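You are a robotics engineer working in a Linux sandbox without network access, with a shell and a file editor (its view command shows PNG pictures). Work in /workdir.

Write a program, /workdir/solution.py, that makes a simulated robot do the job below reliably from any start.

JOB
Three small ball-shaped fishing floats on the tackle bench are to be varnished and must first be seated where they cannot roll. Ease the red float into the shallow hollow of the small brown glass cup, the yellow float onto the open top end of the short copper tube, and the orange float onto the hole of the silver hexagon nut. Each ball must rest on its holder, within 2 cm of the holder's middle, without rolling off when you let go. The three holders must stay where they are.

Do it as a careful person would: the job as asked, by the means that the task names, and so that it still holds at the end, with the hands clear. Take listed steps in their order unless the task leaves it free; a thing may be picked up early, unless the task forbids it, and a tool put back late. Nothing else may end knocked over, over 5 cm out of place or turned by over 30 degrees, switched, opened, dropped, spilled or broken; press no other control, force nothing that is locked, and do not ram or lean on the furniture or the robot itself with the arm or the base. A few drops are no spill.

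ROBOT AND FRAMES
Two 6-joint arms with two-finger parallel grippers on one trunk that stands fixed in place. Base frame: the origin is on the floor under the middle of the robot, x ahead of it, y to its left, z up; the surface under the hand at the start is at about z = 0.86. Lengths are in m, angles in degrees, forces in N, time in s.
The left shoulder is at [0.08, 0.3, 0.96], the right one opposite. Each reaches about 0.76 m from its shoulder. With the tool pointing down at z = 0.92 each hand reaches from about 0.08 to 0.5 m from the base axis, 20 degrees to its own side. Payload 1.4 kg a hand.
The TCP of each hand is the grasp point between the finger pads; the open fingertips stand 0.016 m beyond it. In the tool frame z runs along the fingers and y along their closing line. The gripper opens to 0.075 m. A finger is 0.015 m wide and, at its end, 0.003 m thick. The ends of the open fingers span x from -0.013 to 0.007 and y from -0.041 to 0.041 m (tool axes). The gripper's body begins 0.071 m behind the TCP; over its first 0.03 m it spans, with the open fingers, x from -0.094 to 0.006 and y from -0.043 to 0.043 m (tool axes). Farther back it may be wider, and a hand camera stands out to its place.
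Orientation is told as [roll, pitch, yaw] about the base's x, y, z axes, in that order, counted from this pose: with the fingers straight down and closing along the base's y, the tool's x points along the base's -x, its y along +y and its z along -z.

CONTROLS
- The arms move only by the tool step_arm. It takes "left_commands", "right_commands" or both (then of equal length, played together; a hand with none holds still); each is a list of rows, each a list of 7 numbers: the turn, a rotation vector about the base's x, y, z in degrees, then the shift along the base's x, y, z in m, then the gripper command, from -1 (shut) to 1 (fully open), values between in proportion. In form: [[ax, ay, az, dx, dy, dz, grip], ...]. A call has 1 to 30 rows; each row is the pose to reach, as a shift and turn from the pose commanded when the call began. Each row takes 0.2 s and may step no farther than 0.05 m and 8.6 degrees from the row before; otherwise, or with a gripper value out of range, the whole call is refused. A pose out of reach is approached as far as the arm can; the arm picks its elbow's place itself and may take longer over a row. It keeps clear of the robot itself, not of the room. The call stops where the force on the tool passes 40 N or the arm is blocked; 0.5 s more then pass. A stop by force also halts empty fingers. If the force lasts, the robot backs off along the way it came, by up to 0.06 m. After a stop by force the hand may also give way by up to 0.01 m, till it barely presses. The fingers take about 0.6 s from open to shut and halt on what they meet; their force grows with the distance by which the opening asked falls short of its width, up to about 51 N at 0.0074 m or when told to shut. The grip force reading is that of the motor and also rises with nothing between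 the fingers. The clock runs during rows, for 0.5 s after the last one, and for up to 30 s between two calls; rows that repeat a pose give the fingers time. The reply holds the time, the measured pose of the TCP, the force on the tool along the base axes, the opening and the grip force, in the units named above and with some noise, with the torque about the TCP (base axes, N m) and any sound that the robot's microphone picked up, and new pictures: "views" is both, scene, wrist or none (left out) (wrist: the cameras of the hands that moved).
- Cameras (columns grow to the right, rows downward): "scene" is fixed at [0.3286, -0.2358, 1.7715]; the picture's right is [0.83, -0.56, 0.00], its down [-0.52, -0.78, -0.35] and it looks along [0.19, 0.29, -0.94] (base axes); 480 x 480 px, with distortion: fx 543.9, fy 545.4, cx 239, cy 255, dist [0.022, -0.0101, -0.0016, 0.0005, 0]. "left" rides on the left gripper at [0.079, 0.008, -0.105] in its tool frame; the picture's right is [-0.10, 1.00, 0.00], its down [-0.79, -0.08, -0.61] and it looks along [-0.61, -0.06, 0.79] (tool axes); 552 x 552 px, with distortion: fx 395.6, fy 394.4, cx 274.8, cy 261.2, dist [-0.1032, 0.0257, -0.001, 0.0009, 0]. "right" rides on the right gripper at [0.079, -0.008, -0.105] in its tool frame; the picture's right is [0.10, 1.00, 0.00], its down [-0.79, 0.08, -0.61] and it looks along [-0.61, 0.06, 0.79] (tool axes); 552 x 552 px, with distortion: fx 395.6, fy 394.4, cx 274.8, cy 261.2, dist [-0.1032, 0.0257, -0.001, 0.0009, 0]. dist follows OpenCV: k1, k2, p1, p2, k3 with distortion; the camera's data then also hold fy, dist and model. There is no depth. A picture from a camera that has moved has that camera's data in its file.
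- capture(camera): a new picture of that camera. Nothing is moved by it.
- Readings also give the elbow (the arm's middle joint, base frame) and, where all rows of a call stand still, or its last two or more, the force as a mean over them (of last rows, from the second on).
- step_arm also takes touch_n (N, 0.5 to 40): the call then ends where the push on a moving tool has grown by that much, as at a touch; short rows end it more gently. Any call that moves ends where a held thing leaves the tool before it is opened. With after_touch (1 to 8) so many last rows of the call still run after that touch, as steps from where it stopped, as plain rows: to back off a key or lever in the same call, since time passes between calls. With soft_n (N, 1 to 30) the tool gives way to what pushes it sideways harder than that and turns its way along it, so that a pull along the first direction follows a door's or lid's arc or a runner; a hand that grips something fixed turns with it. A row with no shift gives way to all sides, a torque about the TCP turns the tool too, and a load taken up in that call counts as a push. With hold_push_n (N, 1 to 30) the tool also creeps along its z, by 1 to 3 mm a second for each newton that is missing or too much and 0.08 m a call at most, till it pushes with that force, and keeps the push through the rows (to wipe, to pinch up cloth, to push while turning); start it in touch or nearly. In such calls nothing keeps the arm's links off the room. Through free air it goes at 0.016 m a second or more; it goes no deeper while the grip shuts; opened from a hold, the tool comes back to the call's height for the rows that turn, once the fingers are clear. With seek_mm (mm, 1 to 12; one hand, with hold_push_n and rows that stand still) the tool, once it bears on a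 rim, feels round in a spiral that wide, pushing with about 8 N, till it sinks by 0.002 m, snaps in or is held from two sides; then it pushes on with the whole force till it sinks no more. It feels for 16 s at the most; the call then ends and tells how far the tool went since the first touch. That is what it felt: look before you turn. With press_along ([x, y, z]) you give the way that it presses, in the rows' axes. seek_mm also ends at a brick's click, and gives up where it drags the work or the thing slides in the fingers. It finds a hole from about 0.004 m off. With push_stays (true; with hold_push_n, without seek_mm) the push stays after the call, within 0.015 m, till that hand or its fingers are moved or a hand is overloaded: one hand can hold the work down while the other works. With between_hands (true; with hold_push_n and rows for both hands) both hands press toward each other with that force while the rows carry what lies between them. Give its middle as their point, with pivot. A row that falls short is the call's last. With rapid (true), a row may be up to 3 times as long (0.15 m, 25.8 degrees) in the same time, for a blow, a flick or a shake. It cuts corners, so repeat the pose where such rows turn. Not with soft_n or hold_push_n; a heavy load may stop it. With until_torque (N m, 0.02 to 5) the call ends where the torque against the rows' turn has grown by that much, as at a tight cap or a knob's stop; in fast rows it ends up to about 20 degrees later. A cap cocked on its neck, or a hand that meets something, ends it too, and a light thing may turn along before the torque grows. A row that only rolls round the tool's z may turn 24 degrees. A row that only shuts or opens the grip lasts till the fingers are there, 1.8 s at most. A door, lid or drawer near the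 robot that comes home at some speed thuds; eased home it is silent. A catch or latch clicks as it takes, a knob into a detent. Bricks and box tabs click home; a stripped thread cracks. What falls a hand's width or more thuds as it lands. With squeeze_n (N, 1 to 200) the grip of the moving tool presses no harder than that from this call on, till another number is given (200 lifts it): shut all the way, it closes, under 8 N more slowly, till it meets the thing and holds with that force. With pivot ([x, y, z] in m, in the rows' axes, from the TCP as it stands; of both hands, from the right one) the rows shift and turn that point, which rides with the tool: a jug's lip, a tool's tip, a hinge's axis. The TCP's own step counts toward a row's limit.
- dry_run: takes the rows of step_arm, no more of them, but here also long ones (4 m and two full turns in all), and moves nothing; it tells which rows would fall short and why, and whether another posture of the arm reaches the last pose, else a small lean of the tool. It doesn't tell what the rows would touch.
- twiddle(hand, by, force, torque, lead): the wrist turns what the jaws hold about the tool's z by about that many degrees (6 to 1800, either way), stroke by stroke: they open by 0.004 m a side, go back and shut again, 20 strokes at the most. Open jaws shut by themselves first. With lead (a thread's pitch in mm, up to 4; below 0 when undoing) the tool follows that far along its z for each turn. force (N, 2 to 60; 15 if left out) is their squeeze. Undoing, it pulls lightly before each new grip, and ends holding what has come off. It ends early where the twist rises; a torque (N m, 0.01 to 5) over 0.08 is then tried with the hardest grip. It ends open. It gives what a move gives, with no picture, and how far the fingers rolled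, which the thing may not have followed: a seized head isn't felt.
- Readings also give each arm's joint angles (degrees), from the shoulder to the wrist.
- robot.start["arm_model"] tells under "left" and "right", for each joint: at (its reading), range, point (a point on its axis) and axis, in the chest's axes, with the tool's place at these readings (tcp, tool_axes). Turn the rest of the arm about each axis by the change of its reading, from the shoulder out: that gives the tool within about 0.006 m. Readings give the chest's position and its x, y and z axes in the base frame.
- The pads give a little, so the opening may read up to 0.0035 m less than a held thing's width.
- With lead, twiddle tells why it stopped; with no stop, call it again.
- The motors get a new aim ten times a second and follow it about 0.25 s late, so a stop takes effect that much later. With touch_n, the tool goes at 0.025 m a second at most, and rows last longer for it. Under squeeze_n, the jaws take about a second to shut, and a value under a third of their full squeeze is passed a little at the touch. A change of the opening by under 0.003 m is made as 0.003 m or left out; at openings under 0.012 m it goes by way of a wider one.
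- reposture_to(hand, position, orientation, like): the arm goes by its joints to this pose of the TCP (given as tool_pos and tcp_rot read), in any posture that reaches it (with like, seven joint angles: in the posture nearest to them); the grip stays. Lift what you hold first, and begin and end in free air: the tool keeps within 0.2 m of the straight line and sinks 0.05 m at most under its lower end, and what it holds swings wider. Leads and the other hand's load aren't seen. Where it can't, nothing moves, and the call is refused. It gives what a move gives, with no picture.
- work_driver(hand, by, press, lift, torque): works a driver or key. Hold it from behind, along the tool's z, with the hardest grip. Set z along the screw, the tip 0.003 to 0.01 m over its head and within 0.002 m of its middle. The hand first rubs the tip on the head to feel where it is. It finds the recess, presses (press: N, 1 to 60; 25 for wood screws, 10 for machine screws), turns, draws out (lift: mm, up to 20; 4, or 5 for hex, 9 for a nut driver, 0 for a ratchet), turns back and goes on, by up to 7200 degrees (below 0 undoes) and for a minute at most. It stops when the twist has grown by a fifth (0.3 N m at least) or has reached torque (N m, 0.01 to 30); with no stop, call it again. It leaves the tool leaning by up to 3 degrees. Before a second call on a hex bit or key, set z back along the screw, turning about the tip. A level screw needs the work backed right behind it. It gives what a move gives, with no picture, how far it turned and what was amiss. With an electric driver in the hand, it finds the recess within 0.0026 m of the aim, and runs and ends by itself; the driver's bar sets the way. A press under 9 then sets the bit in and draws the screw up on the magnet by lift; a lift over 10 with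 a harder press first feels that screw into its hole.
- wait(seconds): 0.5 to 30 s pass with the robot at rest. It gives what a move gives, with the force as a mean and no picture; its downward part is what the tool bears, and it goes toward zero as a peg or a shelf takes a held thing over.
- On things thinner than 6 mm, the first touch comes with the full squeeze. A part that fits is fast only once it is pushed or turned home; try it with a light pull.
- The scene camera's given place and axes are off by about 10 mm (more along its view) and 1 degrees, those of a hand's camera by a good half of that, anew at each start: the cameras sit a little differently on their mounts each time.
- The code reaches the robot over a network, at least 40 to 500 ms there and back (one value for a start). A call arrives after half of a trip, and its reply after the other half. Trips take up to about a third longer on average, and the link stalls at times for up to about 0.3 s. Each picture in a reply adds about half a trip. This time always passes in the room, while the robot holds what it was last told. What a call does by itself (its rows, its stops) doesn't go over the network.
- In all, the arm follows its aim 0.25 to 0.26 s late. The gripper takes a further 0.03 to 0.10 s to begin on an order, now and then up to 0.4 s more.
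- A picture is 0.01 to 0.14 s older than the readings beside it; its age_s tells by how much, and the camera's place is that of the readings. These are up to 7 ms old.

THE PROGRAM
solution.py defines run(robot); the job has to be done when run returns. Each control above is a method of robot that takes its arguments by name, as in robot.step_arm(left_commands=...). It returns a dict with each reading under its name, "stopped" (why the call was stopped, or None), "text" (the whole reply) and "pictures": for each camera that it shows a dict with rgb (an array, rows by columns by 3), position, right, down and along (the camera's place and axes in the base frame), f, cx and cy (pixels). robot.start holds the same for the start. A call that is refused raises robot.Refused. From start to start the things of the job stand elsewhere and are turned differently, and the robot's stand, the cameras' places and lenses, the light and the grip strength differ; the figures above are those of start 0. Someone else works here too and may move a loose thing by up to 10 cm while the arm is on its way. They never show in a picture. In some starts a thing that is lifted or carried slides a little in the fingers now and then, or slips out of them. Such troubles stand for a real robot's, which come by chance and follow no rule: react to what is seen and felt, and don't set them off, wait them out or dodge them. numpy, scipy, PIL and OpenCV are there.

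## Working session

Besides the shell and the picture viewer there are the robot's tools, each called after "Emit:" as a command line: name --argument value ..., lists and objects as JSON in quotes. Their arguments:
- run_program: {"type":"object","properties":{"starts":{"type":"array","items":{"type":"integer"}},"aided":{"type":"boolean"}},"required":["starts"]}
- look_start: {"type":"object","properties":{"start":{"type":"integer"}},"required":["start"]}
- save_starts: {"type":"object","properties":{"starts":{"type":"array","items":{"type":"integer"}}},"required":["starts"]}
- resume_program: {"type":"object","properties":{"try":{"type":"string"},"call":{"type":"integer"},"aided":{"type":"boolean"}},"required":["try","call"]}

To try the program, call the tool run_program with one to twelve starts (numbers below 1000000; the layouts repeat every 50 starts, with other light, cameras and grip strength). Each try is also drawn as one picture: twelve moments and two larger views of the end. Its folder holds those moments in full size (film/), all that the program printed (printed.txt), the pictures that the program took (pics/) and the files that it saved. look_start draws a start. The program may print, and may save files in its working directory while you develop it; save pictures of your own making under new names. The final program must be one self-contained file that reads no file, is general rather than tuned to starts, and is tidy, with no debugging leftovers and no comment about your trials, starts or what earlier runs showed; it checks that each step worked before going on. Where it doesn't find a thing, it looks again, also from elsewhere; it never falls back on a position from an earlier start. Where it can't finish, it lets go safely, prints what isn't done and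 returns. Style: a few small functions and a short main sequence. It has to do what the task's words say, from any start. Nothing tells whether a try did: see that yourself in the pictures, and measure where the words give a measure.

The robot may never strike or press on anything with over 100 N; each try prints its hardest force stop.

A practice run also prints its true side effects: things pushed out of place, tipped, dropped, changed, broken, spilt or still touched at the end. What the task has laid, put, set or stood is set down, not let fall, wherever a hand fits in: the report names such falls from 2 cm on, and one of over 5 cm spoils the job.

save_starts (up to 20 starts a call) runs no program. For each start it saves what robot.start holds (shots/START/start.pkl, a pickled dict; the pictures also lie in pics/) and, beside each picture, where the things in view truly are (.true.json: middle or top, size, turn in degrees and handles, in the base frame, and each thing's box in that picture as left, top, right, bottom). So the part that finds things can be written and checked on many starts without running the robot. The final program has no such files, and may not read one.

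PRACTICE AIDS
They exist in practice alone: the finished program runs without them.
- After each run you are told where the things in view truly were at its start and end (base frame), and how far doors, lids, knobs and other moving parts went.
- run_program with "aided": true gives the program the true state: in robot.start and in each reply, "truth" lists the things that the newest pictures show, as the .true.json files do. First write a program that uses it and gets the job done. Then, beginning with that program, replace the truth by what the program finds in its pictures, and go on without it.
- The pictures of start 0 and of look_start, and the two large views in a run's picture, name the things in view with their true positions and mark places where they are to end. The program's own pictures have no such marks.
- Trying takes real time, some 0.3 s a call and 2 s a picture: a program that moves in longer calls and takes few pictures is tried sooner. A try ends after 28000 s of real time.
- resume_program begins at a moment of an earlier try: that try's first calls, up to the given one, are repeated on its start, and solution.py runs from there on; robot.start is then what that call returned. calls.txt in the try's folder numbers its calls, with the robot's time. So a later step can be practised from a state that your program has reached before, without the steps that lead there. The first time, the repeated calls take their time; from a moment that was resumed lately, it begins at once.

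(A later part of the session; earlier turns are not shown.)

```bash
cd /workdir && wc -l dev/main.py dev/wrap.py && cat dev/main.py
```

```text
  676 dev/main.py
   43 dev/wrap.py
  719 total
"""Seats the red, yellow and orange floats on the glass cup, the copper tube and the hexagon nut.

The scene camera tells roughly where things stand. The hand camera then guides each grasp and each
seating by fitting the things' outlines, so the arm's own errors drop out. After every attempt the
scene camera shows what is seated and what is left to do.
"""
import cv2
import numpy as np
from scipy.optimize import linear_sum_assignment
from scipy.spatial.transform import Rotation

HOLDER = {"red": "cup", "yellow": "tube", "orange": "nut"}
ATTEMPTS = 6

UP = np.array([0.0, 0.0, 1.0])
FLAT = np.array([1.0, 1.0, 0.0])
BENCH_Z = 0.86
# Height of a float's middle and of a holder's top above its foot, and the things' radii.
HEIGHT = {"float": 0.016, "cup": 0.012, "tube": 0.034, "nut": 0.010}
RADIUS = {"float": 0.017, "cup": 0.020, "tube": 0.012, "nut": 0.012}

SHOULDER = {"left": np.array([0.06, 0.3, 0.96]), "right": np.array([0.06, -0.3, 0.96])}
FINGERS_DOWN = np.diag([-1.0, 1.0, -1.0])
FULL_OPENING = 0.075
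SQUEEZE = 12
# In the tool frame: where a float is grasped, an open fingertip, and balls (x, y, z, radius) that
# cover the hand camera, its line of sight, the float, the fingers and the gripper's body.
GRASP = np.array([0.0, 0.0, 0.008])
FINGERTIP = np.array([0.006, 0.0395, 0.016])
HAND = np.array([[0.079, 0, -0.105, 0.024], [0.04, 0, -0.11, 0.012], [0.051, 0, -0.065, 0.004],
                 [0.028, 0, -0.032, 0.004], [0, 0, 0.008, 0.012]]
                + [[0, side * y, z, r] for side in (1, -1)
                   for y, z, r in ((0.03, 0.008, 0.007), (0.037, -0.03, 0.012), (0.048, -0.075, 0.012),
                                   (0.08, -0.11, 0.012))])

# Ranges of log brightness, log red/green and log green/blue, each counted from the bench's own.
COLOURS = {
    "red": [(-2.2, 0.3), (0.6, 2.0), (-0.5, 0.3)],
    "yellow": [(-1.8, 0.6), (-0.3, 0.14), (0.45, 2.0)],
    "orange": [(-1.8, 0.4), (0.2, 0.62), (0.55, 2.0)],
    "pale": [(-1.0, 1.2), (-0.45, 0.02), (-0.8, -0.1)],
    "brown": [(-1.5, -0.3), (0.1, 0.55), (0.08, 0.7)],
    "dim": [(-1.5, -0.15), (-0.12, 0.55), (-0.35, 0.7)],
    "copper": [(-1.3, 0.1), (0.17, 0.62), (0.0, 0.8)],
    "bore": [(-2.5, -1.0), (-0.2, 0.7), (-0.6, 0.5)],
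    "bare": [(-0.7, 0.6), (-0.22, 0.16), (-0.17, 0.4)],
}
# How much each colour speaks for or against a thing.
TINTS = {
    "red": {"red": 1, "pale": 0.7, "yellow": -1, "orange": -1},
    "yellow": {"yellow": 1, "pale": 0.7, "red": -1, "orange": -1},
    "orange": {"orange": 1, "pale": 0.7, "red": -1, "yellow": -1},
    "cup": {"brown": 0.5, "dim": 0.5},
    "tube": {"copper": 1, "bore": 0.7},
    "nut": {"pale": 1},
}


class Setback(Exception):
    """A step did not work; the attempt is given up and the bench looked at anew."""


def unit(v):
    return v / np.linalg.norm(v)


def apart(a, b):
    """Distance as seen from above."""
    return np.linalg.norm((a - b)[..., :2], axis=-1)


def kind(name):
    return "float" if name in HOLDER else name


# ---------------------------------------------------------------- seeing

def lathe(parts, sides=24, tilt=0, turn=0):
    """Corner points of convex turned parts, each given as rings (radius, height) in mm."""
    a = np.arange(sides) * 2 * np.pi / sides
    pose = Rotation.from_euler("yz", (tilt, turn), degrees=True)
    return [pose.apply(np.vstack([np.c_[r * np.cos(a), r * np.sin(a), np.full(sides, z)] for r, z in rings])) / 1000
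            for rings in parts]


def make_models():
    """For each kind of thing, a few rough models and the exact ones in every way it can stand."""
    body = [(7.9, -16), (14.6, -9.6), (17.3, 0), (14.5, 10.2), (4.1, 17.3)]
    parts = [body, [(17.3, 0)], [(4.1, 17.3), (4.1, 23.5)]]
    floats = [lathe(parts), lathe(parts, tilt=180)] + [lathe(parts, tilt=90, turn=t) for t in range(0, 360, 15)]
    ball = lathe([[(16.8 * np.cos(a), 16.8 * np.sin(a)) for a in np.linspace(-1.5, 1.5, 13)]])
    cup = [lathe([[(19.1, -11.5), (20.7, 0)]])]
    tube = [lathe([[(11.6, -34), (11.6, 0)], [(8.6, 0)]])]
    nuts = [lathe([[(12.1, -10), (12.1, 0)], [(5.7, 0)]], sides=6, turn=t) for t in range(0, 60, 5)]
    return {"float": ([ball, floats[0]], floats), "cup": (cup, cup), "tube": (tube, tube), "nut": (nuts[::4], nuts)}


MODELS = make_models()


def sample(image, pixels):
    flat = np.float32(pixels).reshape(-1, pixels.shape[-2], 2)
    return cv2.remap(image, flat, None, cv2.INTER_LINEAR).reshape(pixels.shape[:-1] + (-1,))


def edge_field(rgb):
    """Colour edges as vectors at twice their angle, evened out so that faint ones count too."""
    r, g, b = cv2.GaussianBlur(np.float32(rgb), (0, 0), 1.0).transpose(2, 0, 1)
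    gy, gx = np.gradient(np.dstack([(r + g + b) / 3, r - 1.3 * g, g - 1.45 * b]), axis=(0, 1))
    energy = (gx * gx + gy * gy).sum(2)
    level = cv2.GaussianBlur(energy, (0, 0), 2.5) + 3 * np.median(energy) + 1e-3
    return np.dstack([(gx * gx - gy * gy).sum(2), 2 * (gx * gy).sum(2)]) / level[..., None]


def along_outline(corners, spans, count):
    """Evenly spaced points on a chain of straight sides, and the side that each lies on."""
    lengths = np.linalg.norm(spans, axis=1)
    ends = np.cumsum(lengths)
    at = (np.arange(count) + 0.5) / count * ends[-1]
    k = np.searchsorted(ends, at)
    return corners[k] + spans[k] * (1 - (ends[k] - at) / lengths[k])[:, None], spans[k]


def find_fingertips(grey):
    """Pixels of the two tips of the dark, open fingers."""
    finger, behind = np.percentile(grey[400:440], 18), np.percentile(grey[100:330], 60)
    dark = cv2.morphologyEx(np.uint8(grey < 0.6 * finger + 0.4 * behind), cv2.MORPH_OPEN, np.ones((3, 3)))
    labels = cv2.connectedComponents(dark)[1]
    rows, columns = np.nonzero(np.isin(labels, labels[400][dark[400] > 0]))
    tips = []
    for side in (abs(columns - 165) < 75, abs(columns - 385) < 75):
        if not side.any():
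            return None
        top = rows[side].min()
        tips.append([columns[side & (rows <= top + 4)].mean(), top])
    return np.array(tips)


class View:
    """A picture with its camera, in which things are found by their outline and colour."""

    def __init__(self, picture):
        self.eye = np.array(picture["position"], float)
        self.axes = np.array([picture["right"], picture["down"], picture["along"]])
        self.lens = np.array([[picture["f"], 0, picture["cx"]], [0, picture["fy"], picture["cy"]], [0, 0, 1]])
        self.distortion = np.array(picture["dist"], float)
        self.edges = edge_field(picture["rgb"])
        r, g, b = np.log(cv2.GaussianBlur(np.float32(picture["rgb"]), (0, 0), 0.7) + 12).transpose(2, 0, 1)
        self.tones = np.dstack([(r + g + b) / 3, r - g, g - b])
        self.tones -= self.bench_tone()
        self.fields = {}

    def project(self, points):
        local = (np.reshape(points, (-1, 3)) - self.eye) @ self.axes.T
        local[:, 2] = np.maximum(local[:, 2], 0.7 * np.hypot(local[:, 0], local[:, 1]) + 1e-6)
        pixels = cv2.projectPoints(local, np.zeros(3), np.zeros(3), self.lens, self.distortion)[0]
        return pixels.reshape(np.shape(points)[:-1] + (2,))

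    def rays(self, pixels):
        flat = cv2.undistortPoints(np.float64(pixels).reshape(-1, 1, 2), self.lens, self.distortion)[:, 0]
        return (np.c_[flat, np.ones(len(flat))] @ self.axes).reshape(np.shape(pixels)[:-1] + (3,))

    def depth(self, spot):
        return max((spot - self.eye) @ self.axes[2], 0.08)

    def at_height(self, spot, z):
        """The point at height z on the line of sight to spot."""
        ray = spot - self.eye
        return self.eye + ray * (z - self.eye[2]) / np.minimum(ray[..., 2:], -1e-6)

    def bench_tone(self):
        rows, columns = np.mgrid[4:self.tones.shape[0]:8, 4:self.tones.shape[1]:8].reshape(2, -1)
        x, y, _ = self.at_height(self.eye + self.rays(np.c_[columns, rows]), BENCH_Z).T
        tones = self.tones[rows, columns]
        wood = (tones[:, 0] > 3.9) & (tones[:, 1] + tones[:, 2] > 0.3) & (x > 0.36) & (x < 0.8) & (abs(y) < 0.35)
        return np.median(tones[wood] if wood.sum() > 50 else tones, axis=0)

    def match(self, colour, tones):
        low, high = np.float32(COLOURS[colour]).T
        return np.clip(np.minimum(tones - low, high - tones).min(-1) / 0.12 + 0.5, 0, 1)

    def shows(self, colour, points):
        """How well the colour is seen at each of the points, from 0 to 1."""
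        pixels = self.project(points)
        inside = ((pixels > 0) & (pixels < self.tones.shape[1::-1])).all(-1)
        return self.match(colour, sample(self.tones, pixels)) * inside

    def field(self, name):
        if name not in self.fields:
            tint = sum(weight * self.match(colour, self.tones) for colour, weight in TINTS[name].items())
            self.fields[name] = np.float32(np.dstack([self.edges, np.minimum(tint, 1)]))
        return self.fields[name]

    def stencil(self, model, spot, count=72):
        """Pixels and weights that ask for edges on the outline, and for the colour inside but not outside."""
        hulls = [cv2.convexHull(np.float32(self.project(spot + part)))[:, 0] for part in model]
        sides = [np.roll(hull, -1, 0) - hull for hull in hulls]
        outline, direction = along_outline(np.vstack(hulls), np.vstack(sides), count)
        rim = along_outline(hulls[0], sides[0], 12)[0]
        pixels = np.vstack([outline] + [rim.mean(0) + size * (rim - rim.mean(0)) for size in (0.45, 0.8, 1.35)])
        angle = 2 * np.arctan2(direction[:, 1], direction[:, 0])
        weights = np.zeros((len(pixels), 3), np.float32)
        weights[:count, :2] = -np.c_[np.cos(angle), np.sin(angle)] / count
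        weights[count:, 2] = np.repeat([0.5, 0.5, -1], 12) / 12
        return pixels, weights.ravel()

    def search(self, name, models, spot, reach, step, scales, guess=0, doubt=np.inf):
        """Best (score, place, model) within reach pixels of spot; places far from guess count less."""
        grid = np.arange(-reach, reach + step / 2, step)
        shifts = np.float32(np.dstack(np.meshgrid(grid, grid)).reshape(-1, 2))
        anchor = self.project(spot)
        rays = self.rays(anchor + shifts) * self.depth(spot)
        best = (-np.inf,)
        for model in models:
            pixels, weights = self.stencil(model, spot)
            for scale in scales:
                found = sample(self.field(name), np.float32(anchor + scale * (pixels - anchor)) + shifts[:, None])
                places = self.eye + rays / scale
                scores = found.reshape(len(shifts), -1) @ weights - 0.3 * ((places - guess) ** 2).sum(1) / doubt ** 2
                if scores.max() > best[0]:
                    best = scores.max(), places[scores.argmax()], model
        return best

    def locate(self, name, guess, doubt):
        """Score and place of a thing within about doubt of guess; its distance comes from its size."""
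        angle = doubt / self.depth(guess)
        span = min(angle, 0.28)
        scales = np.exp(np.linspace(-span, span, 2 * int(span / 0.025) + 3))
        rough, exact = MODELS[kind(name)]
        _, spot, _ = self.search(name, rough, guess, self.lens[0, 0] * angle, 1.5, scales, guess, doubt)
        _, spot, model = self.search(name, exact, spot, 5, 1, np.linspace(0.92, 1.08, 9), guess, doubt)
        return self.search(name, [model], spot, 1.5, 0.3, np.linspace(0.976, 1.024, 13), guess, doubt)[:2]

    def sweep(self, name, scales):
        """(score, place) of whatever on the bench looks like the thing; standing on bare wood adds to it."""
        ring = lathe([[(33, 0)]])[0]
        model = MODELS[kind(name)][0][:1]
        hits = []
        for x, y in np.mgrid[0.3:0.82:0.05, -0.5:0.52:0.05].reshape(2, -1).T:
            tile = np.array([x, y, BENCH_Z + HEIGHT[kind(name)]])
            reach = self.lens[0, 0] * 0.028 / self.depth(tile)
            if (abs(self.project(tile) - self.lens[:2, 2]) > self.lens[:2, 2] + reach).any():
                continue
            score, spot, _ = self.search(name, model, tile, reach, min(reach / 16, 2), scales)
            if score > 0.6:
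                score, spot, _ = self.search(name, model, spot, 1.5, 0.5, (0.95, 1, 1.05))
                hits.append((score + 0.8 * self.shows("bare", spot + ring).mean(), spot))
        return hits


# ---------------------------------------------------------------- moving

def tool_axes(heading, lean):
    """The tool's axes with the fingers leaning from straight down toward the heading (degrees)."""
    return Rotation.from_euler("yz", (-lean, heading), degrees=True).as_matrix() @ FINGERS_DOWN


def slope(axes):
    """The way in: forward and down, along which no joint has to turn back."""
    return unit(0.9 * unit(axes[:, 2] * FLAT) - UP)


class Arm:
    """One arm with its gripper and hand camera."""

    def __init__(self, robot, hand):
        self.robot, self.hand = robot, hand
        self.side = np.sign(SHOULDER[hand][1])
        self.opening = FULL_OPENING
        self.parked = False
        self.colour = None
        self.hold = GRASP
        self.brightest = 0
        self.mount = np.zeros(3)
        self.read(robot.start)
        self.look()

    def read(self, reply):
        self.reply = reply
        self.tcp = np.array(reply[self.hand + "_tool_pos"])
        self.axes = Rotation.from_euler("xyz", reply[self.hand + "_tcp_rot"], degrees=True).as_matrix() @ FINGERS_DOWN
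        self.width = reply[self.hand + "_grip_width"]

    def move(self, tcp, axes=None, step=0.03, settle=1, **options):
        """Goes in a straight line by what is still missing, so the joints' sag drops out."""
        shift = tcp - self.tcp
        turn = np.zeros(3) if axes is None else Rotation.from_matrix(axes @ self.axes.T).as_rotvec(degrees=True)
        count = min(int(max(np.linalg.norm(shift) / step, np.linalg.norm(turn) / 6)) + 1, 30 - settle)
        grip = 2 * self.opening / FULL_OPENING - 1
        rows = [(np.r_[turn, shift] * min(k / count, 1)).tolist() + [grip] for k in range(1, count + settle + 1)]
        self.parked = False
        self.read(self.robot.step_arm(**{self.hand + "_commands": rows}, **options))
        if self.colour and (self.width < 0.02 or "left the tool" in str(self.reply["stopped"])):
            colour, self.colour = self.colour, None
            raise Setback(f"the {colour} float slipped out of the fingers")
        if self.reply["stopped"]:
            raise Setback(f"the {self.hand} arm was stopped: {self.reply['stopped']}")

    def set_fingers(self, opening):
        self.opening = min(opening, FULL_OPENING)
        self.move(self.tcp, settle=5, squeeze_n=SQUEEZE)

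    def rise(self, z, **options):
        """Lifts by the shoulder alone, which neither dips nor drags the hand."""
        out = (self.tcp - SHOULDER[self.hand]) * FLAT
        if z > self.tcp[2] + 0.005:
            swing = Rotation.from_rotvec(np.cross(unit(out), UP) * (z - self.tcp[2]) / np.linalg.norm(out)).as_matrix()
< truncated lines 312-340 >
... + self.axes @ self.hold

    def track_float(self, view):
        """Follows the float's sliding in the fingers; its distance from the camera is trusted less."""
        score, spot = view.locate(self.colour, self.held_float(), 0.014)
        if score > 0.8:
            change, sight = spot - self.held_float(), unit(spot - view.eye)
            self.hold = self.hold + (change - 0.7 * sight * (change @ sight)) @ self.axes


# ---------------------------------------------------------------- knowing the bench

def assign(hits):
    """Shares the places out among the things so that they fit best together: {name: place}."""
    sites, table = [], np.zeros((len(hits), len(TINTS)))
    places = {}
    for score, name, place, site in sorted(hits, key=lambda hit: -hit[0]):
        row = next((k for k, other in enumerate(sites) if apart(site, other) < 0.022), len(sites))
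        if row == len(sites):
            sites.append(site)
        if (row, name) not in places:
            places[row, name] = place
            table[row, list(TINTS).index(name)] = score
    pairs = zip(*linear_sum_assignment(table, maximize=True))
    return {list(TINTS)[column]: places[row, list(TINTS)[column]] for row, column in pairs if table[row, column] > 0}


class Bench:
    """Where things stand as the scene camera tells it, and the shift from there to the arms' reckoning."""

    def __init__(self, robot):
        self.robot = robot
        self.places = {}
        self.seated = set()
        self.refuted = []
        self.clutter = np.zeros((0, 3))
        self.shift = np.zeros(3)
        self.registered = False

    def where(self, name):
        return self.places[name] + self.shift

    def seat(self, colour):
        return self.where(HOLDER[colour]) + HEIGHT["float"] * UP

    def merit(self, name, score, place):
        """A hit's score beyond the least, with what is known of that place already."""
        stayed = name in self.places and apart(place, self.places[name]) < 0.02
        refuted = sum(other == name and apart(place, spot) < 0.02 for other, spot in self.refuted)
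        return score - (2.1 if name in HOLDER else 1.75) + 0.2 * stayed - 0.4 * refuted - 0.5 * (abs(place[1]) > 0.38)

    def survey(self):
        view = View(self.robot.capture(camera="scene")["pictures"]["scene"])
        hits = []
        for name in TINTS:
            for score, spot in view.sweep(name, (1,)):
                place = view.at_height(spot, BENCH_Z + HEIGHT[kind(name)])
                hits.append((self.merit(name, score, place), name, place, view.at_height(spot, BENCH_Z + 0.02)))
        found = assign([hit for hit in hits if hit[0] > 0])
        for colour, holder in HOLDER.items():
            self.note(view, colour, found.get(colour), found.get(holder))
        self.map_clutter(view)

    def note(self, view, colour, place, holder_place):
        """Records a float and its holder, and whether the one rests on the other."""
        holder = HOLDER[colour]
        if place is None and holder_place is None and colour in self.seated:
            return
        self.seated.discard(colour)
        self.places.pop(colour, None)
        if place is not None:
            self.places[colour] = place
            if holder in self.places:
                top = self.places[holder]
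                on_top = apart(view.at_height(place, top[2] + HEIGHT["float"]), top) < 0.013
                if on_top and view.shows("bore", top[None])[0] < 0.5:
                    self.seated.add(colour)
                    return
        if holder_place is not None:
            self.places[holder] = holder_place

    def map_clutter(self, view):
        grid = np.mgrid[0.33:0.8:0.01, -0.45:0.45:0.01, BENCH_Z + 0.008:BENCH_Z + 0.009].reshape(3, -1).T
        covered = view.shows("bare", grid) < 0.2
        for name, place in self.places.items():
            covered &= apart(grid, view.at_height(place, grid[0, 2])) > 0.032
        self.clutter = grid[covered]

    def register(self, name, spot):
        """Takes a hand camera's sighting as the scene camera's error, and tells how big it was."""
        error = (spot - self.where(name)) * FLAT
        if self.registered and np.linalg.norm(error) > 0.035:
            self.registered = False
            raise Setback(f"the {name} float is not where it was")
        self.shift = self.shift + error
        self.registered = True
        return np.linalg.norm(error)

    def refute(self, name):
        self.refuted.append((name, self.places.pop(name)))
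        self.registered = False

    def obstacles(self, *spared):
        """Upright cylinders (x, y, radius, top) for everything but the spared things."""
        rows = [[*(spot + self.shift)[:2], 0.004, BENCH_Z + 0.02] for spot in self.clutter]
        for name in self.places.keys() - set(spared):
            spot = self.seat(name) if name in self.seated else self.where(name)
            rows.append([*spot[:2], RADIUS[kind(name)], spot[2] + (0.022 if name in HOLDER else 0)])
        return np.array(rows + [[0, 0, 0, BENCH_Z]])

    def ceiling(self):
        """The height at which the hand passes over all small things."""
        return self.obstacles()[:, 3].max() + 0.05


def search_with_hands(arms, bench, name):
    """Looks over the bench with the hand cameras for a thing that the scene camera does not show."""
    for arm in arms:
        for heading in (-40 * arm.side, 5 * arm.side):
            axes = tool_axes(heading, 28)
            arm.move(SHOULDER[arm.hand] + 0.28 * unit(axes[:, 2] * FLAT) + 0.06 * UP, axes, 0.04, views="wrist")
            view = arm.look()
            for _, spot in sorted(view.sweep(name, np.linspace(0.82, 1.18, 10)), key=lambda hit: -hit[0])[:4]:
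                score, spot = view.locate(name, spot, 0.03)
                place = (spot - bench.shift) * FLAT + (BENCH_Z + HEIGHT[kind(name)]) * UP
                taken = any(apart(place, other) < 0.03 for other in bench.places.values())
                if score > 1.5 and abs(spot[2] - place[2]) < 0.04 and not taken:
                    bench.places[name] = place
                    return arm.park()
        arm.park()
    raise Setback(f"the {name}{' float' * (name in HOLDER)} is nowhere to be seen")


# ---------------------------------------------------------------- planning

def stretch(hand, tcp, axes):
    """Distance from shoulder to wrist; the arm is straight at 0.516 m."""
    wrist = tcp + axes @ [-0.0436, 0, -0.1665] - SHOULDER[hand]
    out = unit(wrist * FLAT)
    return np.linalg.norm(wrist - 0.074 * unit(out * (axes[:, 2] @ out) + UP * axes[2, 2]) - 0.02 * out)


def clearance(tcp, axes, obstacles):
    """The least gap from the hand to the obstacles, and from its camera to the bench, on the way in."""
    points = np.vstack([tcp + HAND[:, :3] @ axes.T - gap * slope(axes) for gap in (0, 0.02, 0.04, 0.07)])
    aside = apart(points[:, None], obstacles[:, :3]) - obstacles[:, 2]
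    above = points[:, None, 2] - obstacles[:, 3]
    gaps = np.hypot(np.maximum(aside, 0), np.maximum(above, 0)) + np.minimum(np.maximum(aside, above), 0)
    return min((gaps.min(1) - np.tile(HAND[:, 3], 4)).min(), points[0, 2] - HAND[0, 3] - BENCH_Z)


def postures(arm, spot, obstacles):
    """(cost, lean, tool axes) of the ways in which the arm can hold a float at spot."""
    out = spot - SHOULDER[arm.hand]
    near = obstacles[apart(obstacles[:, :3], spot) < np.sort(apart(obstacles[:, :3], spot))[0] + 0.25]
    ways = []
    for lean in range(24, 63, 2):
        for swing in range(-50, 51, 10):
            axes = tool_axes(np.degrees(np.arctan2(out[1], out[0])) + swing, lean)
            tcp = spot - axes @ GRASP
            reach = stretch(arm.hand, tcp, axes)
            if reach < 0.513:
                cost = ((max(0, 0.02 - clearance(tcp, axes, near)) / 0.006) ** 2 + (max(0, reach - 0.49) / 0.012) ** 2
                        + (swing / 30) ** 2 + ((lean - 34) / 15) ** 2)
                ways.append((cost, lean, axes))
    return ways


def best_transfer(arms, bench, colour, goal, tried):
    """The cheapest (cost, arm, axes to pick, axes to put down); equal leans keep the float level."""
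    best = (np.inf, None, None, None)
    for arm in arms:
        puts = postures(arm, goal, bench.obstacles(colour, HOLDER[colour]))
        for pick_cost, pick_lean, pick in postures(arm, bench.where(colour), bench.obstacles(colour)) if puts else []:
            pick_cost += 3 * sum(axes[:, 2] @ pick[:, 2] > 0.985 for axes in tried)
            for put_cost, put_lean, put in puts:
                cost = pick_cost + put_cost + ((pick_lean - put_lean) / 5) ** 2
                if cost < best[0]:
                    best = cost, arm, pick, put
    return best


def free_spot(bench, colour):
    """The place in the middle of the bench, where both arms reach, that is farthest from other things."""
    spots = np.mgrid[0.43:0.5:0.02, -0.1:0.11:0.02, BENCH_Z + HEIGHT["float"]:BENCH_Z + 0.02].reshape(3, -1).T
    return spots[apart(spots[:, None], bench.obstacles()[:, :3]).min(1).argmax()]


def plan(arms, bench, colour, tried):
    """(arm, axes to pick, axes to put down, stopover); a stopover hands the float over to the other arm."""
    cost, *direct = best_transfer(arms, bench, colour, bench.seat(colour), tried)
    if cost > 30:
        stopover = free_spot(bench, colour)
        relay_cost, *relay = best_transfer(arms, bench, colour, stopover, tried)
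        if relay_cost + 25 < cost and apart(stopover, bench.where(colour)) > 0.12:
            return *relay, stopover
    if cost == np.inf:
        raise Setback(f"the {colour} float or its holder is out of reach")
    return *direct, None


# ---------------------------------------------------------------- steps

def stand_off(arm, bench, spot, axes):
    """Brings the hand behind and above spot, from where its camera sees it."""
    back = 0.06 + 0.002 * (np.degrees(np.arccos(-axes[2, 2])) - 30)
    tcp = spot - axes @ arm.hold - back * unit(axes[:, 2] * FLAT) + 0.08 * UP
    tcp[2] = max(tcp[2], bench.ceiling())
    arm.move(tcp, axes, 0.025 if arm.colour else 0.04, views="wrist")


def sight(arm, bench, name):
    """Finds a thing with the hand camera near where the scene camera showed it."""
    score, spot = arm.look().locate(name, bench.where(name), 0.055)
    if score < 1.2:
        bench.refute(name)
        raise Setback(f"the hand camera does not see the {name}{' float' * (name in HOLDER)}")
    return spot


def close_in(arm, name, spot, above):
    """Steps down the slope, aiming anew each time, till the grasp point is that far above the thing."""
    way = slope(arm.axes)
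    for gap, doubt, least in ((0.085, 0.03, 1.0), (0.042, 0.018, 1.0), (0.019, 0.011, 0.7)):
        arm.move(spot + above * UP - arm.axes @ arm.hold - gap * way, step=0.015, views="wrist")
        view = arm.look()
        score, spot = view.locate(name, spot, doubt)
        if score < least:
            raise Setback(f"the {name}{' float' * (name in HOLDER)} went out of sight")
        if arm.colour:
            arm.track_float(view)
    aim = spot + above * UP - arm.axes @ arm.hold
    if np.linalg.norm(aim - arm.tcp - gap * way) > 0.015:
        raise Setback(f"the {arm.hand} hand did not line up")
    arm.move(aim, step=0.01, views="wrist")
    return spot


def pick_up(arm, bench, colour, spot):
    """Grasps the float and lifts it; returns where it stood."""
    arm.opening = 0.058
    spot = close_in(arm, colour, spot, 0)
    score, spot = arm.look().locate(colour, spot, 0.012)
    hold = (spot - arm.tcp) @ arm.axes
    if score < 0.9 or np.linalg.norm(hold - GRASP) > 0.011:
        raise Setback(f"the {colour} float is not between the fingers")
    bench.register(colour, spot)
    arm.set_fingers(0)
    if not 0.024 < arm.width < 0.048:
        raise Setback(f"the fingers missed the {colour} float")
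    arm.colour, arm.hold = colour, hold * [1, 0, 1]
    spot = arm.held_float()
    arm.rise(bench.ceiling())
    return spot


def let_go(arm):
    arm.colour, arm.hold = None, GRASP
    arm.set_fingers(max(arm.width + 0.022, 0.052))


def seat_float(arm, bench, axes):
    """Carries the float to its holder, eases it on and lets go."""
    colour = arm.colour
    holder = HOLDER[colour]
    stand_off(arm, bench, bench.seat(colour), axes)
    close_in(arm, holder, sight(arm, bench, holder), HEIGHT["float"] + 0.001)
    let_go(arm)
    bench.places[colour] = bench.seat(colour) - bench.shift
    bench.seated.add(colour)


def set_down(arm, bench, spot, axes):
    """Stands the float on the bare bench."""
    arm.rise(bench.ceiling())
    stand_off(arm, bench, spot, axes)
    for gap in (0.085, 0.04, 0.015, 0):
        arm.move(spot + 0.001 * UP - arm.axes @ arm.hold - gap * slope(axes), step=0.012)
    let_go(arm)


def withdraw(arm, bench):
    """Takes the empty hand up and out of the way."""
    for _ in range(3):
        try:
            if arm.opening < 0.04:
                let_go(arm)
            if not arm.parked:
                arm.rise(bench.ceiling())
                arm.park()
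            return
        except (Setback, arm.robot.Refused) as setback:
            print(setback)


def transfer(arms, bench, colour, tried):
    """One attempt to bring a float to its holder; if that fails on the way, the float is put back."""
    for name in (colour, HOLDER[colour]):
        if name not in bench.places:
            search_with_hands(arms, bench, name)
    for _ in range(2):
        arm, pick, put, stopover = plan(arms, bench, colour, tried)
        withdraw(arms[1 - arms.index(arm)], bench)
        stand_off(arm, bench, bench.where(colour), pick)
        spot = sight(arm, bench, colour)
        if bench.register(colour, spot) < 0.015:
            break
    tried.append(pick)
    origin = pick_up(arm, bench, colour, spot)
    try:
        if stopover is None:
            seat_float(arm, bench, put)
        else:
            set_down(arm, bench, stopover * FLAT + origin[2] * UP, put)
    finally:
        if arm.colour:
            set_down(arm, bench, origin, pick)


def run(robot):
    arms, bench = [Arm(robot, hand) for hand in SHOULDER], Bench(robot)
    for arm in arms:
        arm.move(arm.tcp + 0.09 * UP, views="wrist")
        arm.look()
        arm.park(views="wrist")
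        arm.look()
    attempts, tried = dict.fromkeys(HOLDER, 0), {colour: [] for colour in HOLDER}
    while True:
        bench.survey()
        colour = next((c for c in HOLDER if c not in bench.seated and attempts[c] < ATTEMPTS), None)
        if colour is None:
            break
        attempts[colour] += 1
        try:
            transfer(arms, bench, colour, tried[colour])
        except (Setback, robot.Refused) as setback:
            print(f"Trying again: {setback}")
        for arm in arms:
            withdraw(arm, bench)
    for colour, holder in HOLDER.items():
        print(f"The {colour} float {'rests' if colour in bench.seated else 'is NOT seated'} on the {holder}.")
```

```bash
cd /workdir && cat dev/wrap.py && cat dev/data.py && ls runs | tail -20 && ls dev
```

```text
# ---- practice-only logging
import pickle, sys
_run = run
_LOG, _OUT = [], []
class _Proxy:
    def __init__(s, r): s.r = r; s.Refused = r.Refused; s.start = r.start; s.keep('start', r.start)
    def keep(s, tag, rep):
        d = {k: v for k, v in rep.items() if k not in ('pictures', 'arm_model')}
        d['pictures'] = {c: dict(p, rgb=cv2.imencode('.png', p['rgb'])[1]) for c, p in (rep.get('pictures') or {}).items()}
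        _LOG.append((tag, d)); return rep
    def __getattr__(s, n):
        def call(**kw):
            f = sys._getframe(1); names = []
            while f.f_code.co_name not in ('run',): names.append(f.f_code.co_name); f = f.f_back
            rep = s.keep('/'.join(names[::-1]), getattr(s.r, n)(**kw))
            h = 'left' if 'left_commands' in kw else 'right' if 'right_commands' in kw else None
            _LOG[-1][1]['hand'] = h
            if h: _OUT.append('%d %s %s %s w%.3f F%s %s' % (len(_LOG) - 1, _LOG[-1][0], h, rep[h + '_tool_pos'], rep[h + '_grip_width'], rep[h + '_wrist_force'], rep['stopped'] or ''))
            return rep
        return call
def _spy(owner, name, show):
    old = getattr(owner, name) if owner else globals()[name]
    def new(*a, **k):
        r = old(*a, **k); _OUT.append('    ' + show(r, *a)); return r
    new.__name__ = name
    if owner: setattr(owner, name, new)
    else: globals()[name] = new
def _ang(R): return '(h%.0f l%.0f)' % (np.degrees(np.arctan2(R[1, 2], R[0, 2])), np.degrees(np.arccos(-R[2, 2]))) if R is not None else ''
_spy(View, 'locate', lambda r, v, n, g, d: 'locate %s %.2f moved %s' % (n, r[0], np.round((r[1] - g) * 1000, 1)))
_spy(Bench, 'survey', lambda r, b: 'survey %s seated %s shift %s clutter %d' % ({n: p.round(3).tolist() for n, p in b.places.items()}, b.seated, b.shift.round(3), len(b.clutter)))
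_spy(Arm, 'align_camera', lambda r, a, v, rgb: 'mount %s %s' % (a.hand, np.round(a.mount * 1000, 1)))
_spy(Arm, 'track_float', lambda r, a, v: 'hold %s' % np.round(a.hold * 1000, 1))
_spy(None, 'best_transfer', lambda r, *a: 'plan %s cost %.1f %s %s %s' % (a[2], r[0], r[1] and r[1].hand, _ang(r[2]), _ang(r[3])))
_print = print
def print(*a):
    _OUT.append('>> ' + ' '.join(map(str, a)))
    if 'rests' not in str(a): _print(*a)
def run(robot):
    try: _run(_Proxy(robot))
    finally:
        pickle.dump(_LOG, open('log.pkl', 'wb')); open('out.txt', 'w').write('\n'.join(_OUT))
import pickle,glob,cv2,numpy as np
def logs(pat):
    for f in sorted(glob.glob(f'/workdir/runs/{pat}/log.pkl')):
        yield f.split('/')[-2],pickle.load(open(f,'rb'))
def pic_of(d,cam=None):
    p=dict(d['pictures'][cam or d['hand']]); p['rgb']=cv2.imdecode(p['rgb'],1); return p
def sheet(ims,cols,out):
    ims=list(ims)
    while len(ims)%cols: ims.append(np.zeros_like(ims[0]))
    cv2.imwrite(out,np.vstack([np.hstack(ims[k:k+cols]) for k in range(0,len(ims),cols)])[...,::-1])
003_start0
004_start1
004_start2
004_start3
005_start13
005_start16
005_start8
006_start1
006_start11
006_start12
006_start17
006_start18
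006_start19
006_start3
006_start4
006_start9
007_start50
007_start52
007_start55
007_start57
T.npy
a.png
b.png
c.png
cam.py
data.py
e1.py
e2.py
e3.py
e4.py
exp1.py
exp4.py
exp5.py
f1.py
fit.py
head.py
kin.py
m0.png
m1.png
main.py
mosaic.py
opt.py
r1.py
r4.py
r5.py
reach.py
res1.pkl
res2.pkl
res4.pkl
s1.py
s2.py
s3.py
scene.py
see.py
v.py
v2.py
v3.py
v4.py
v5.py
walk.py
wrap.py
```

```bash
cd /workdir && sed -n 300,350p dev/main.py; cat dev/main.py dev/wrap.py > solution.py
```

```text
        self.opening = min(opening, FULL_OPENING)
        self.move(self.tcp, settle=5, squeeze_n=SQUEEZE)

    def rise(self, z, **options):
        """Lifts by the shoulder alone, which neither dips nor drags the hand."""
        out = (self.tcp - SHOULDER[self.hand]) * FLAT
        if z > self.tcp[2] + 0.005:
            swing = Rotation.from_rotvec(np.cross(unit(out), UP) * (z - self.tcp[2]) / np.linalg.norm(out)).as_matrix()
            self.move(SHOULDER[self.hand] + swing @ (self.tcp - SHOULDER[self.hand]), swing @ self.axes, 0.02, **options)

    def park(self, **options):
        self.opening = FULL_OPENING
        self.move(SHOULDER[self.hand] + [0.23, self.side * 0.13, 0.03], tool_axes(self.side * 30, 10), 0.045, **options)
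        self.parked = True

    def look(self):
        """The hand camera's view that came with the last move."""
        picture = self.reply["pictures"][self.hand]
        view = View(picture)
        if self.width > FULL_OPENING - 0.002:
            self.align_camera(view, picture["rgb"])
        view.eye += self.axes @ self.mount
        return view

    def align_camera(self, view, rgb):
        """Works out how the camera sits on its mount from where it sees the open fingertips."""
        self.brightest = np.maximum(self.brightest, cv2.GaussianBlur(np.float32(rgb), (0, 0), 1).mean(2))
        tips = find_fingertips(self.brightest)
        if tips is None:
            return
        a, b = (ray / np.hypot(ray[0], ray[2]) for ray in view.rays(tips) @ self.axes)
        mount = FINGERTIP * [1, 0, 1] - (a + b) * FINGERTIP[1] / max(b[1] - a[1], 0.1) - (view.eye - self.tcp) @ self.axes
        if abs(unit(b - a)[1]) > 0.997 and np.linalg.norm(mount) < 0.027:
            self.mount = mount

    def held_float(self):
        return self.tcp + self.axes @ self.hold

    def track_float(self, view):
        """Follows the float's sliding in the fingers; its distance from the camera is trusted less."""
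        score, spot = view.locate(self.colour, self.held_float(), 0.014)
        if score > 0.8:
            change, sight = spot - self.held_float(), unit(spot - view.eye)
            self.hold = self.hold + (change - 0.7 * sight * (change @ sight)) @ self.axes


# ---------------------------------------------------------------- knowing the bench

def assign(hits):
    """Shares the places out among the things so that they fit best together: {name: place}."""
    sites, table = [], np.zeros((len(hits), len(TINTS)))
```

Emit:
run_program --starts '[0]' --aided true

```text
start 0: the program ran to its end; ended at 134 s after 54 calls; force stops 0; side effects: none; picture: runs/011_start0/film.png
truly, at the start (base frame, m): bobber middle [0.513, 0.017, 0.876], turned -57.0 degrees; copper coupler middle [0.602, 0.207, 0.877], turned -142.0 degrees; bobber middle [0.456, -0.014, 0.876], turned -118.0 degrees; caster cup middle [0.583, 0.07, 0.866], turned -81.0 degrees; bobber middle [0.442, -0.264, 0.876], turned -61.0 degrees; hex nut middle [0.623, -0.211, 0.865], turned -179.0 degrees; paint brush middle [0.456, 0.18, 0.868], turned 90.0 degrees; sanding block middle [0.496, 0.4, 0.875], turned 90.0 degrees; reel cloth middle [0.42, -0.41, 0.86], its own corners [[0.513, -0.507, 0.86], [0.506, -0.307, 0.86], [0.327, -0.313, 0.86], [0.334, -0.513, 0.86]], 100% lying open; spooler crank middle [0.62, 0.316, 0.977], turned to 0.0 degrees (shut 0.0, open 360.0); reel spool middle [0.42, 0.59, 0.878], turned -90.0 degrees; right top tackle chest drawer middle [0.564, -0.159, 0.703], slid to 0.0 (shut 0.0, open 0.385); reel spool middle [0.42, 0.68, 0.878], turned -90.0 degrees; varnish tin middle [0.706, -0.36, 0.895], turned 0.0 degrees; middle second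 tackle chest drawer middle [0.565, 0.255, 0.517], slid to 0.0 (shut 0.0, open 0.385); battery pack middle [0.82, 0.28, 0.905], turned 0.0 degrees
truly, at the end (base frame, m): bobber middle [0.601, 0.211, 0.91], turned -35.0 degrees; copper coupler middle [0.602, 0.207, 0.877], turned -142.0 degrees; bobber middle [0.583, 0.073, 0.888], turned -116.0 degrees; caster cup middle [0.583, 0.07, 0.866], turned -81.0 degrees; bobber middle [0.623, -0.211, 0.886], turned -59.0 degrees; reel cloth middle [0.42, -0.41, 0.86], its own corners [[0.513, -0.507, 0.86], [0.506, -0.307, 0.86], [0.327, -0.313, 0.86], [0.334, -0.513, 0.86]], 100% lying open; sanding block middle [0.496, 0.4, 0.875], turned 90.0 degrees; reel spool middle [0.42, 0.59, 0.878], turned -90.0 degrees; reel spool middle [0.42, 0.68, 0.878], turned -90.0 degrees; paint brush middle [0.456, 0.18, 0.868], turned 90.0 degrees; spooler crank middle [0.62, 0.316, 0.977], turned to 0.0 degrees (shut 0.0, open 360.0); dock sign middle [0.42, -0.78, 0.88], turned -90.0 degrees; varnish tin middle [0.706, -0.36, 0.895], turned 0.0 degrees
truly, parts that move: spooler crank turns from 0 (shut) to 360 (open) degrees: 0 at the start, 0 to 0 on the way, 0 at the end; right top tackle chest drawer slides from 0 (shut) to 385 (open) mm: 0 at the start, 0 to 0 on the way, 0 at the end; middle second tackle chest drawer slides from 0 (shut) to 385 (open) mm: 0 at the start, 0 to 0 on the way, 0 at the end; middle top tackle chest drawer slides from 0 (shut) to 385 (open) mm: 0 at the start, 0 to 0 on the way, 0 at the end; charger switch turns from 0 (shut) to 50 (open) degrees: -0 at the start, -0 to -0 on the way, -0 at the end; right second tackle chest drawer slides from 0 (shut) to 385 (open) mm: 0 at the start, 0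 to 0 on the way, 0 at the end; dock lamp switch turns from 0 (shut) to 50 (open) degrees: -0 at the start, -0 to -0 on the way, -0 at the end
```

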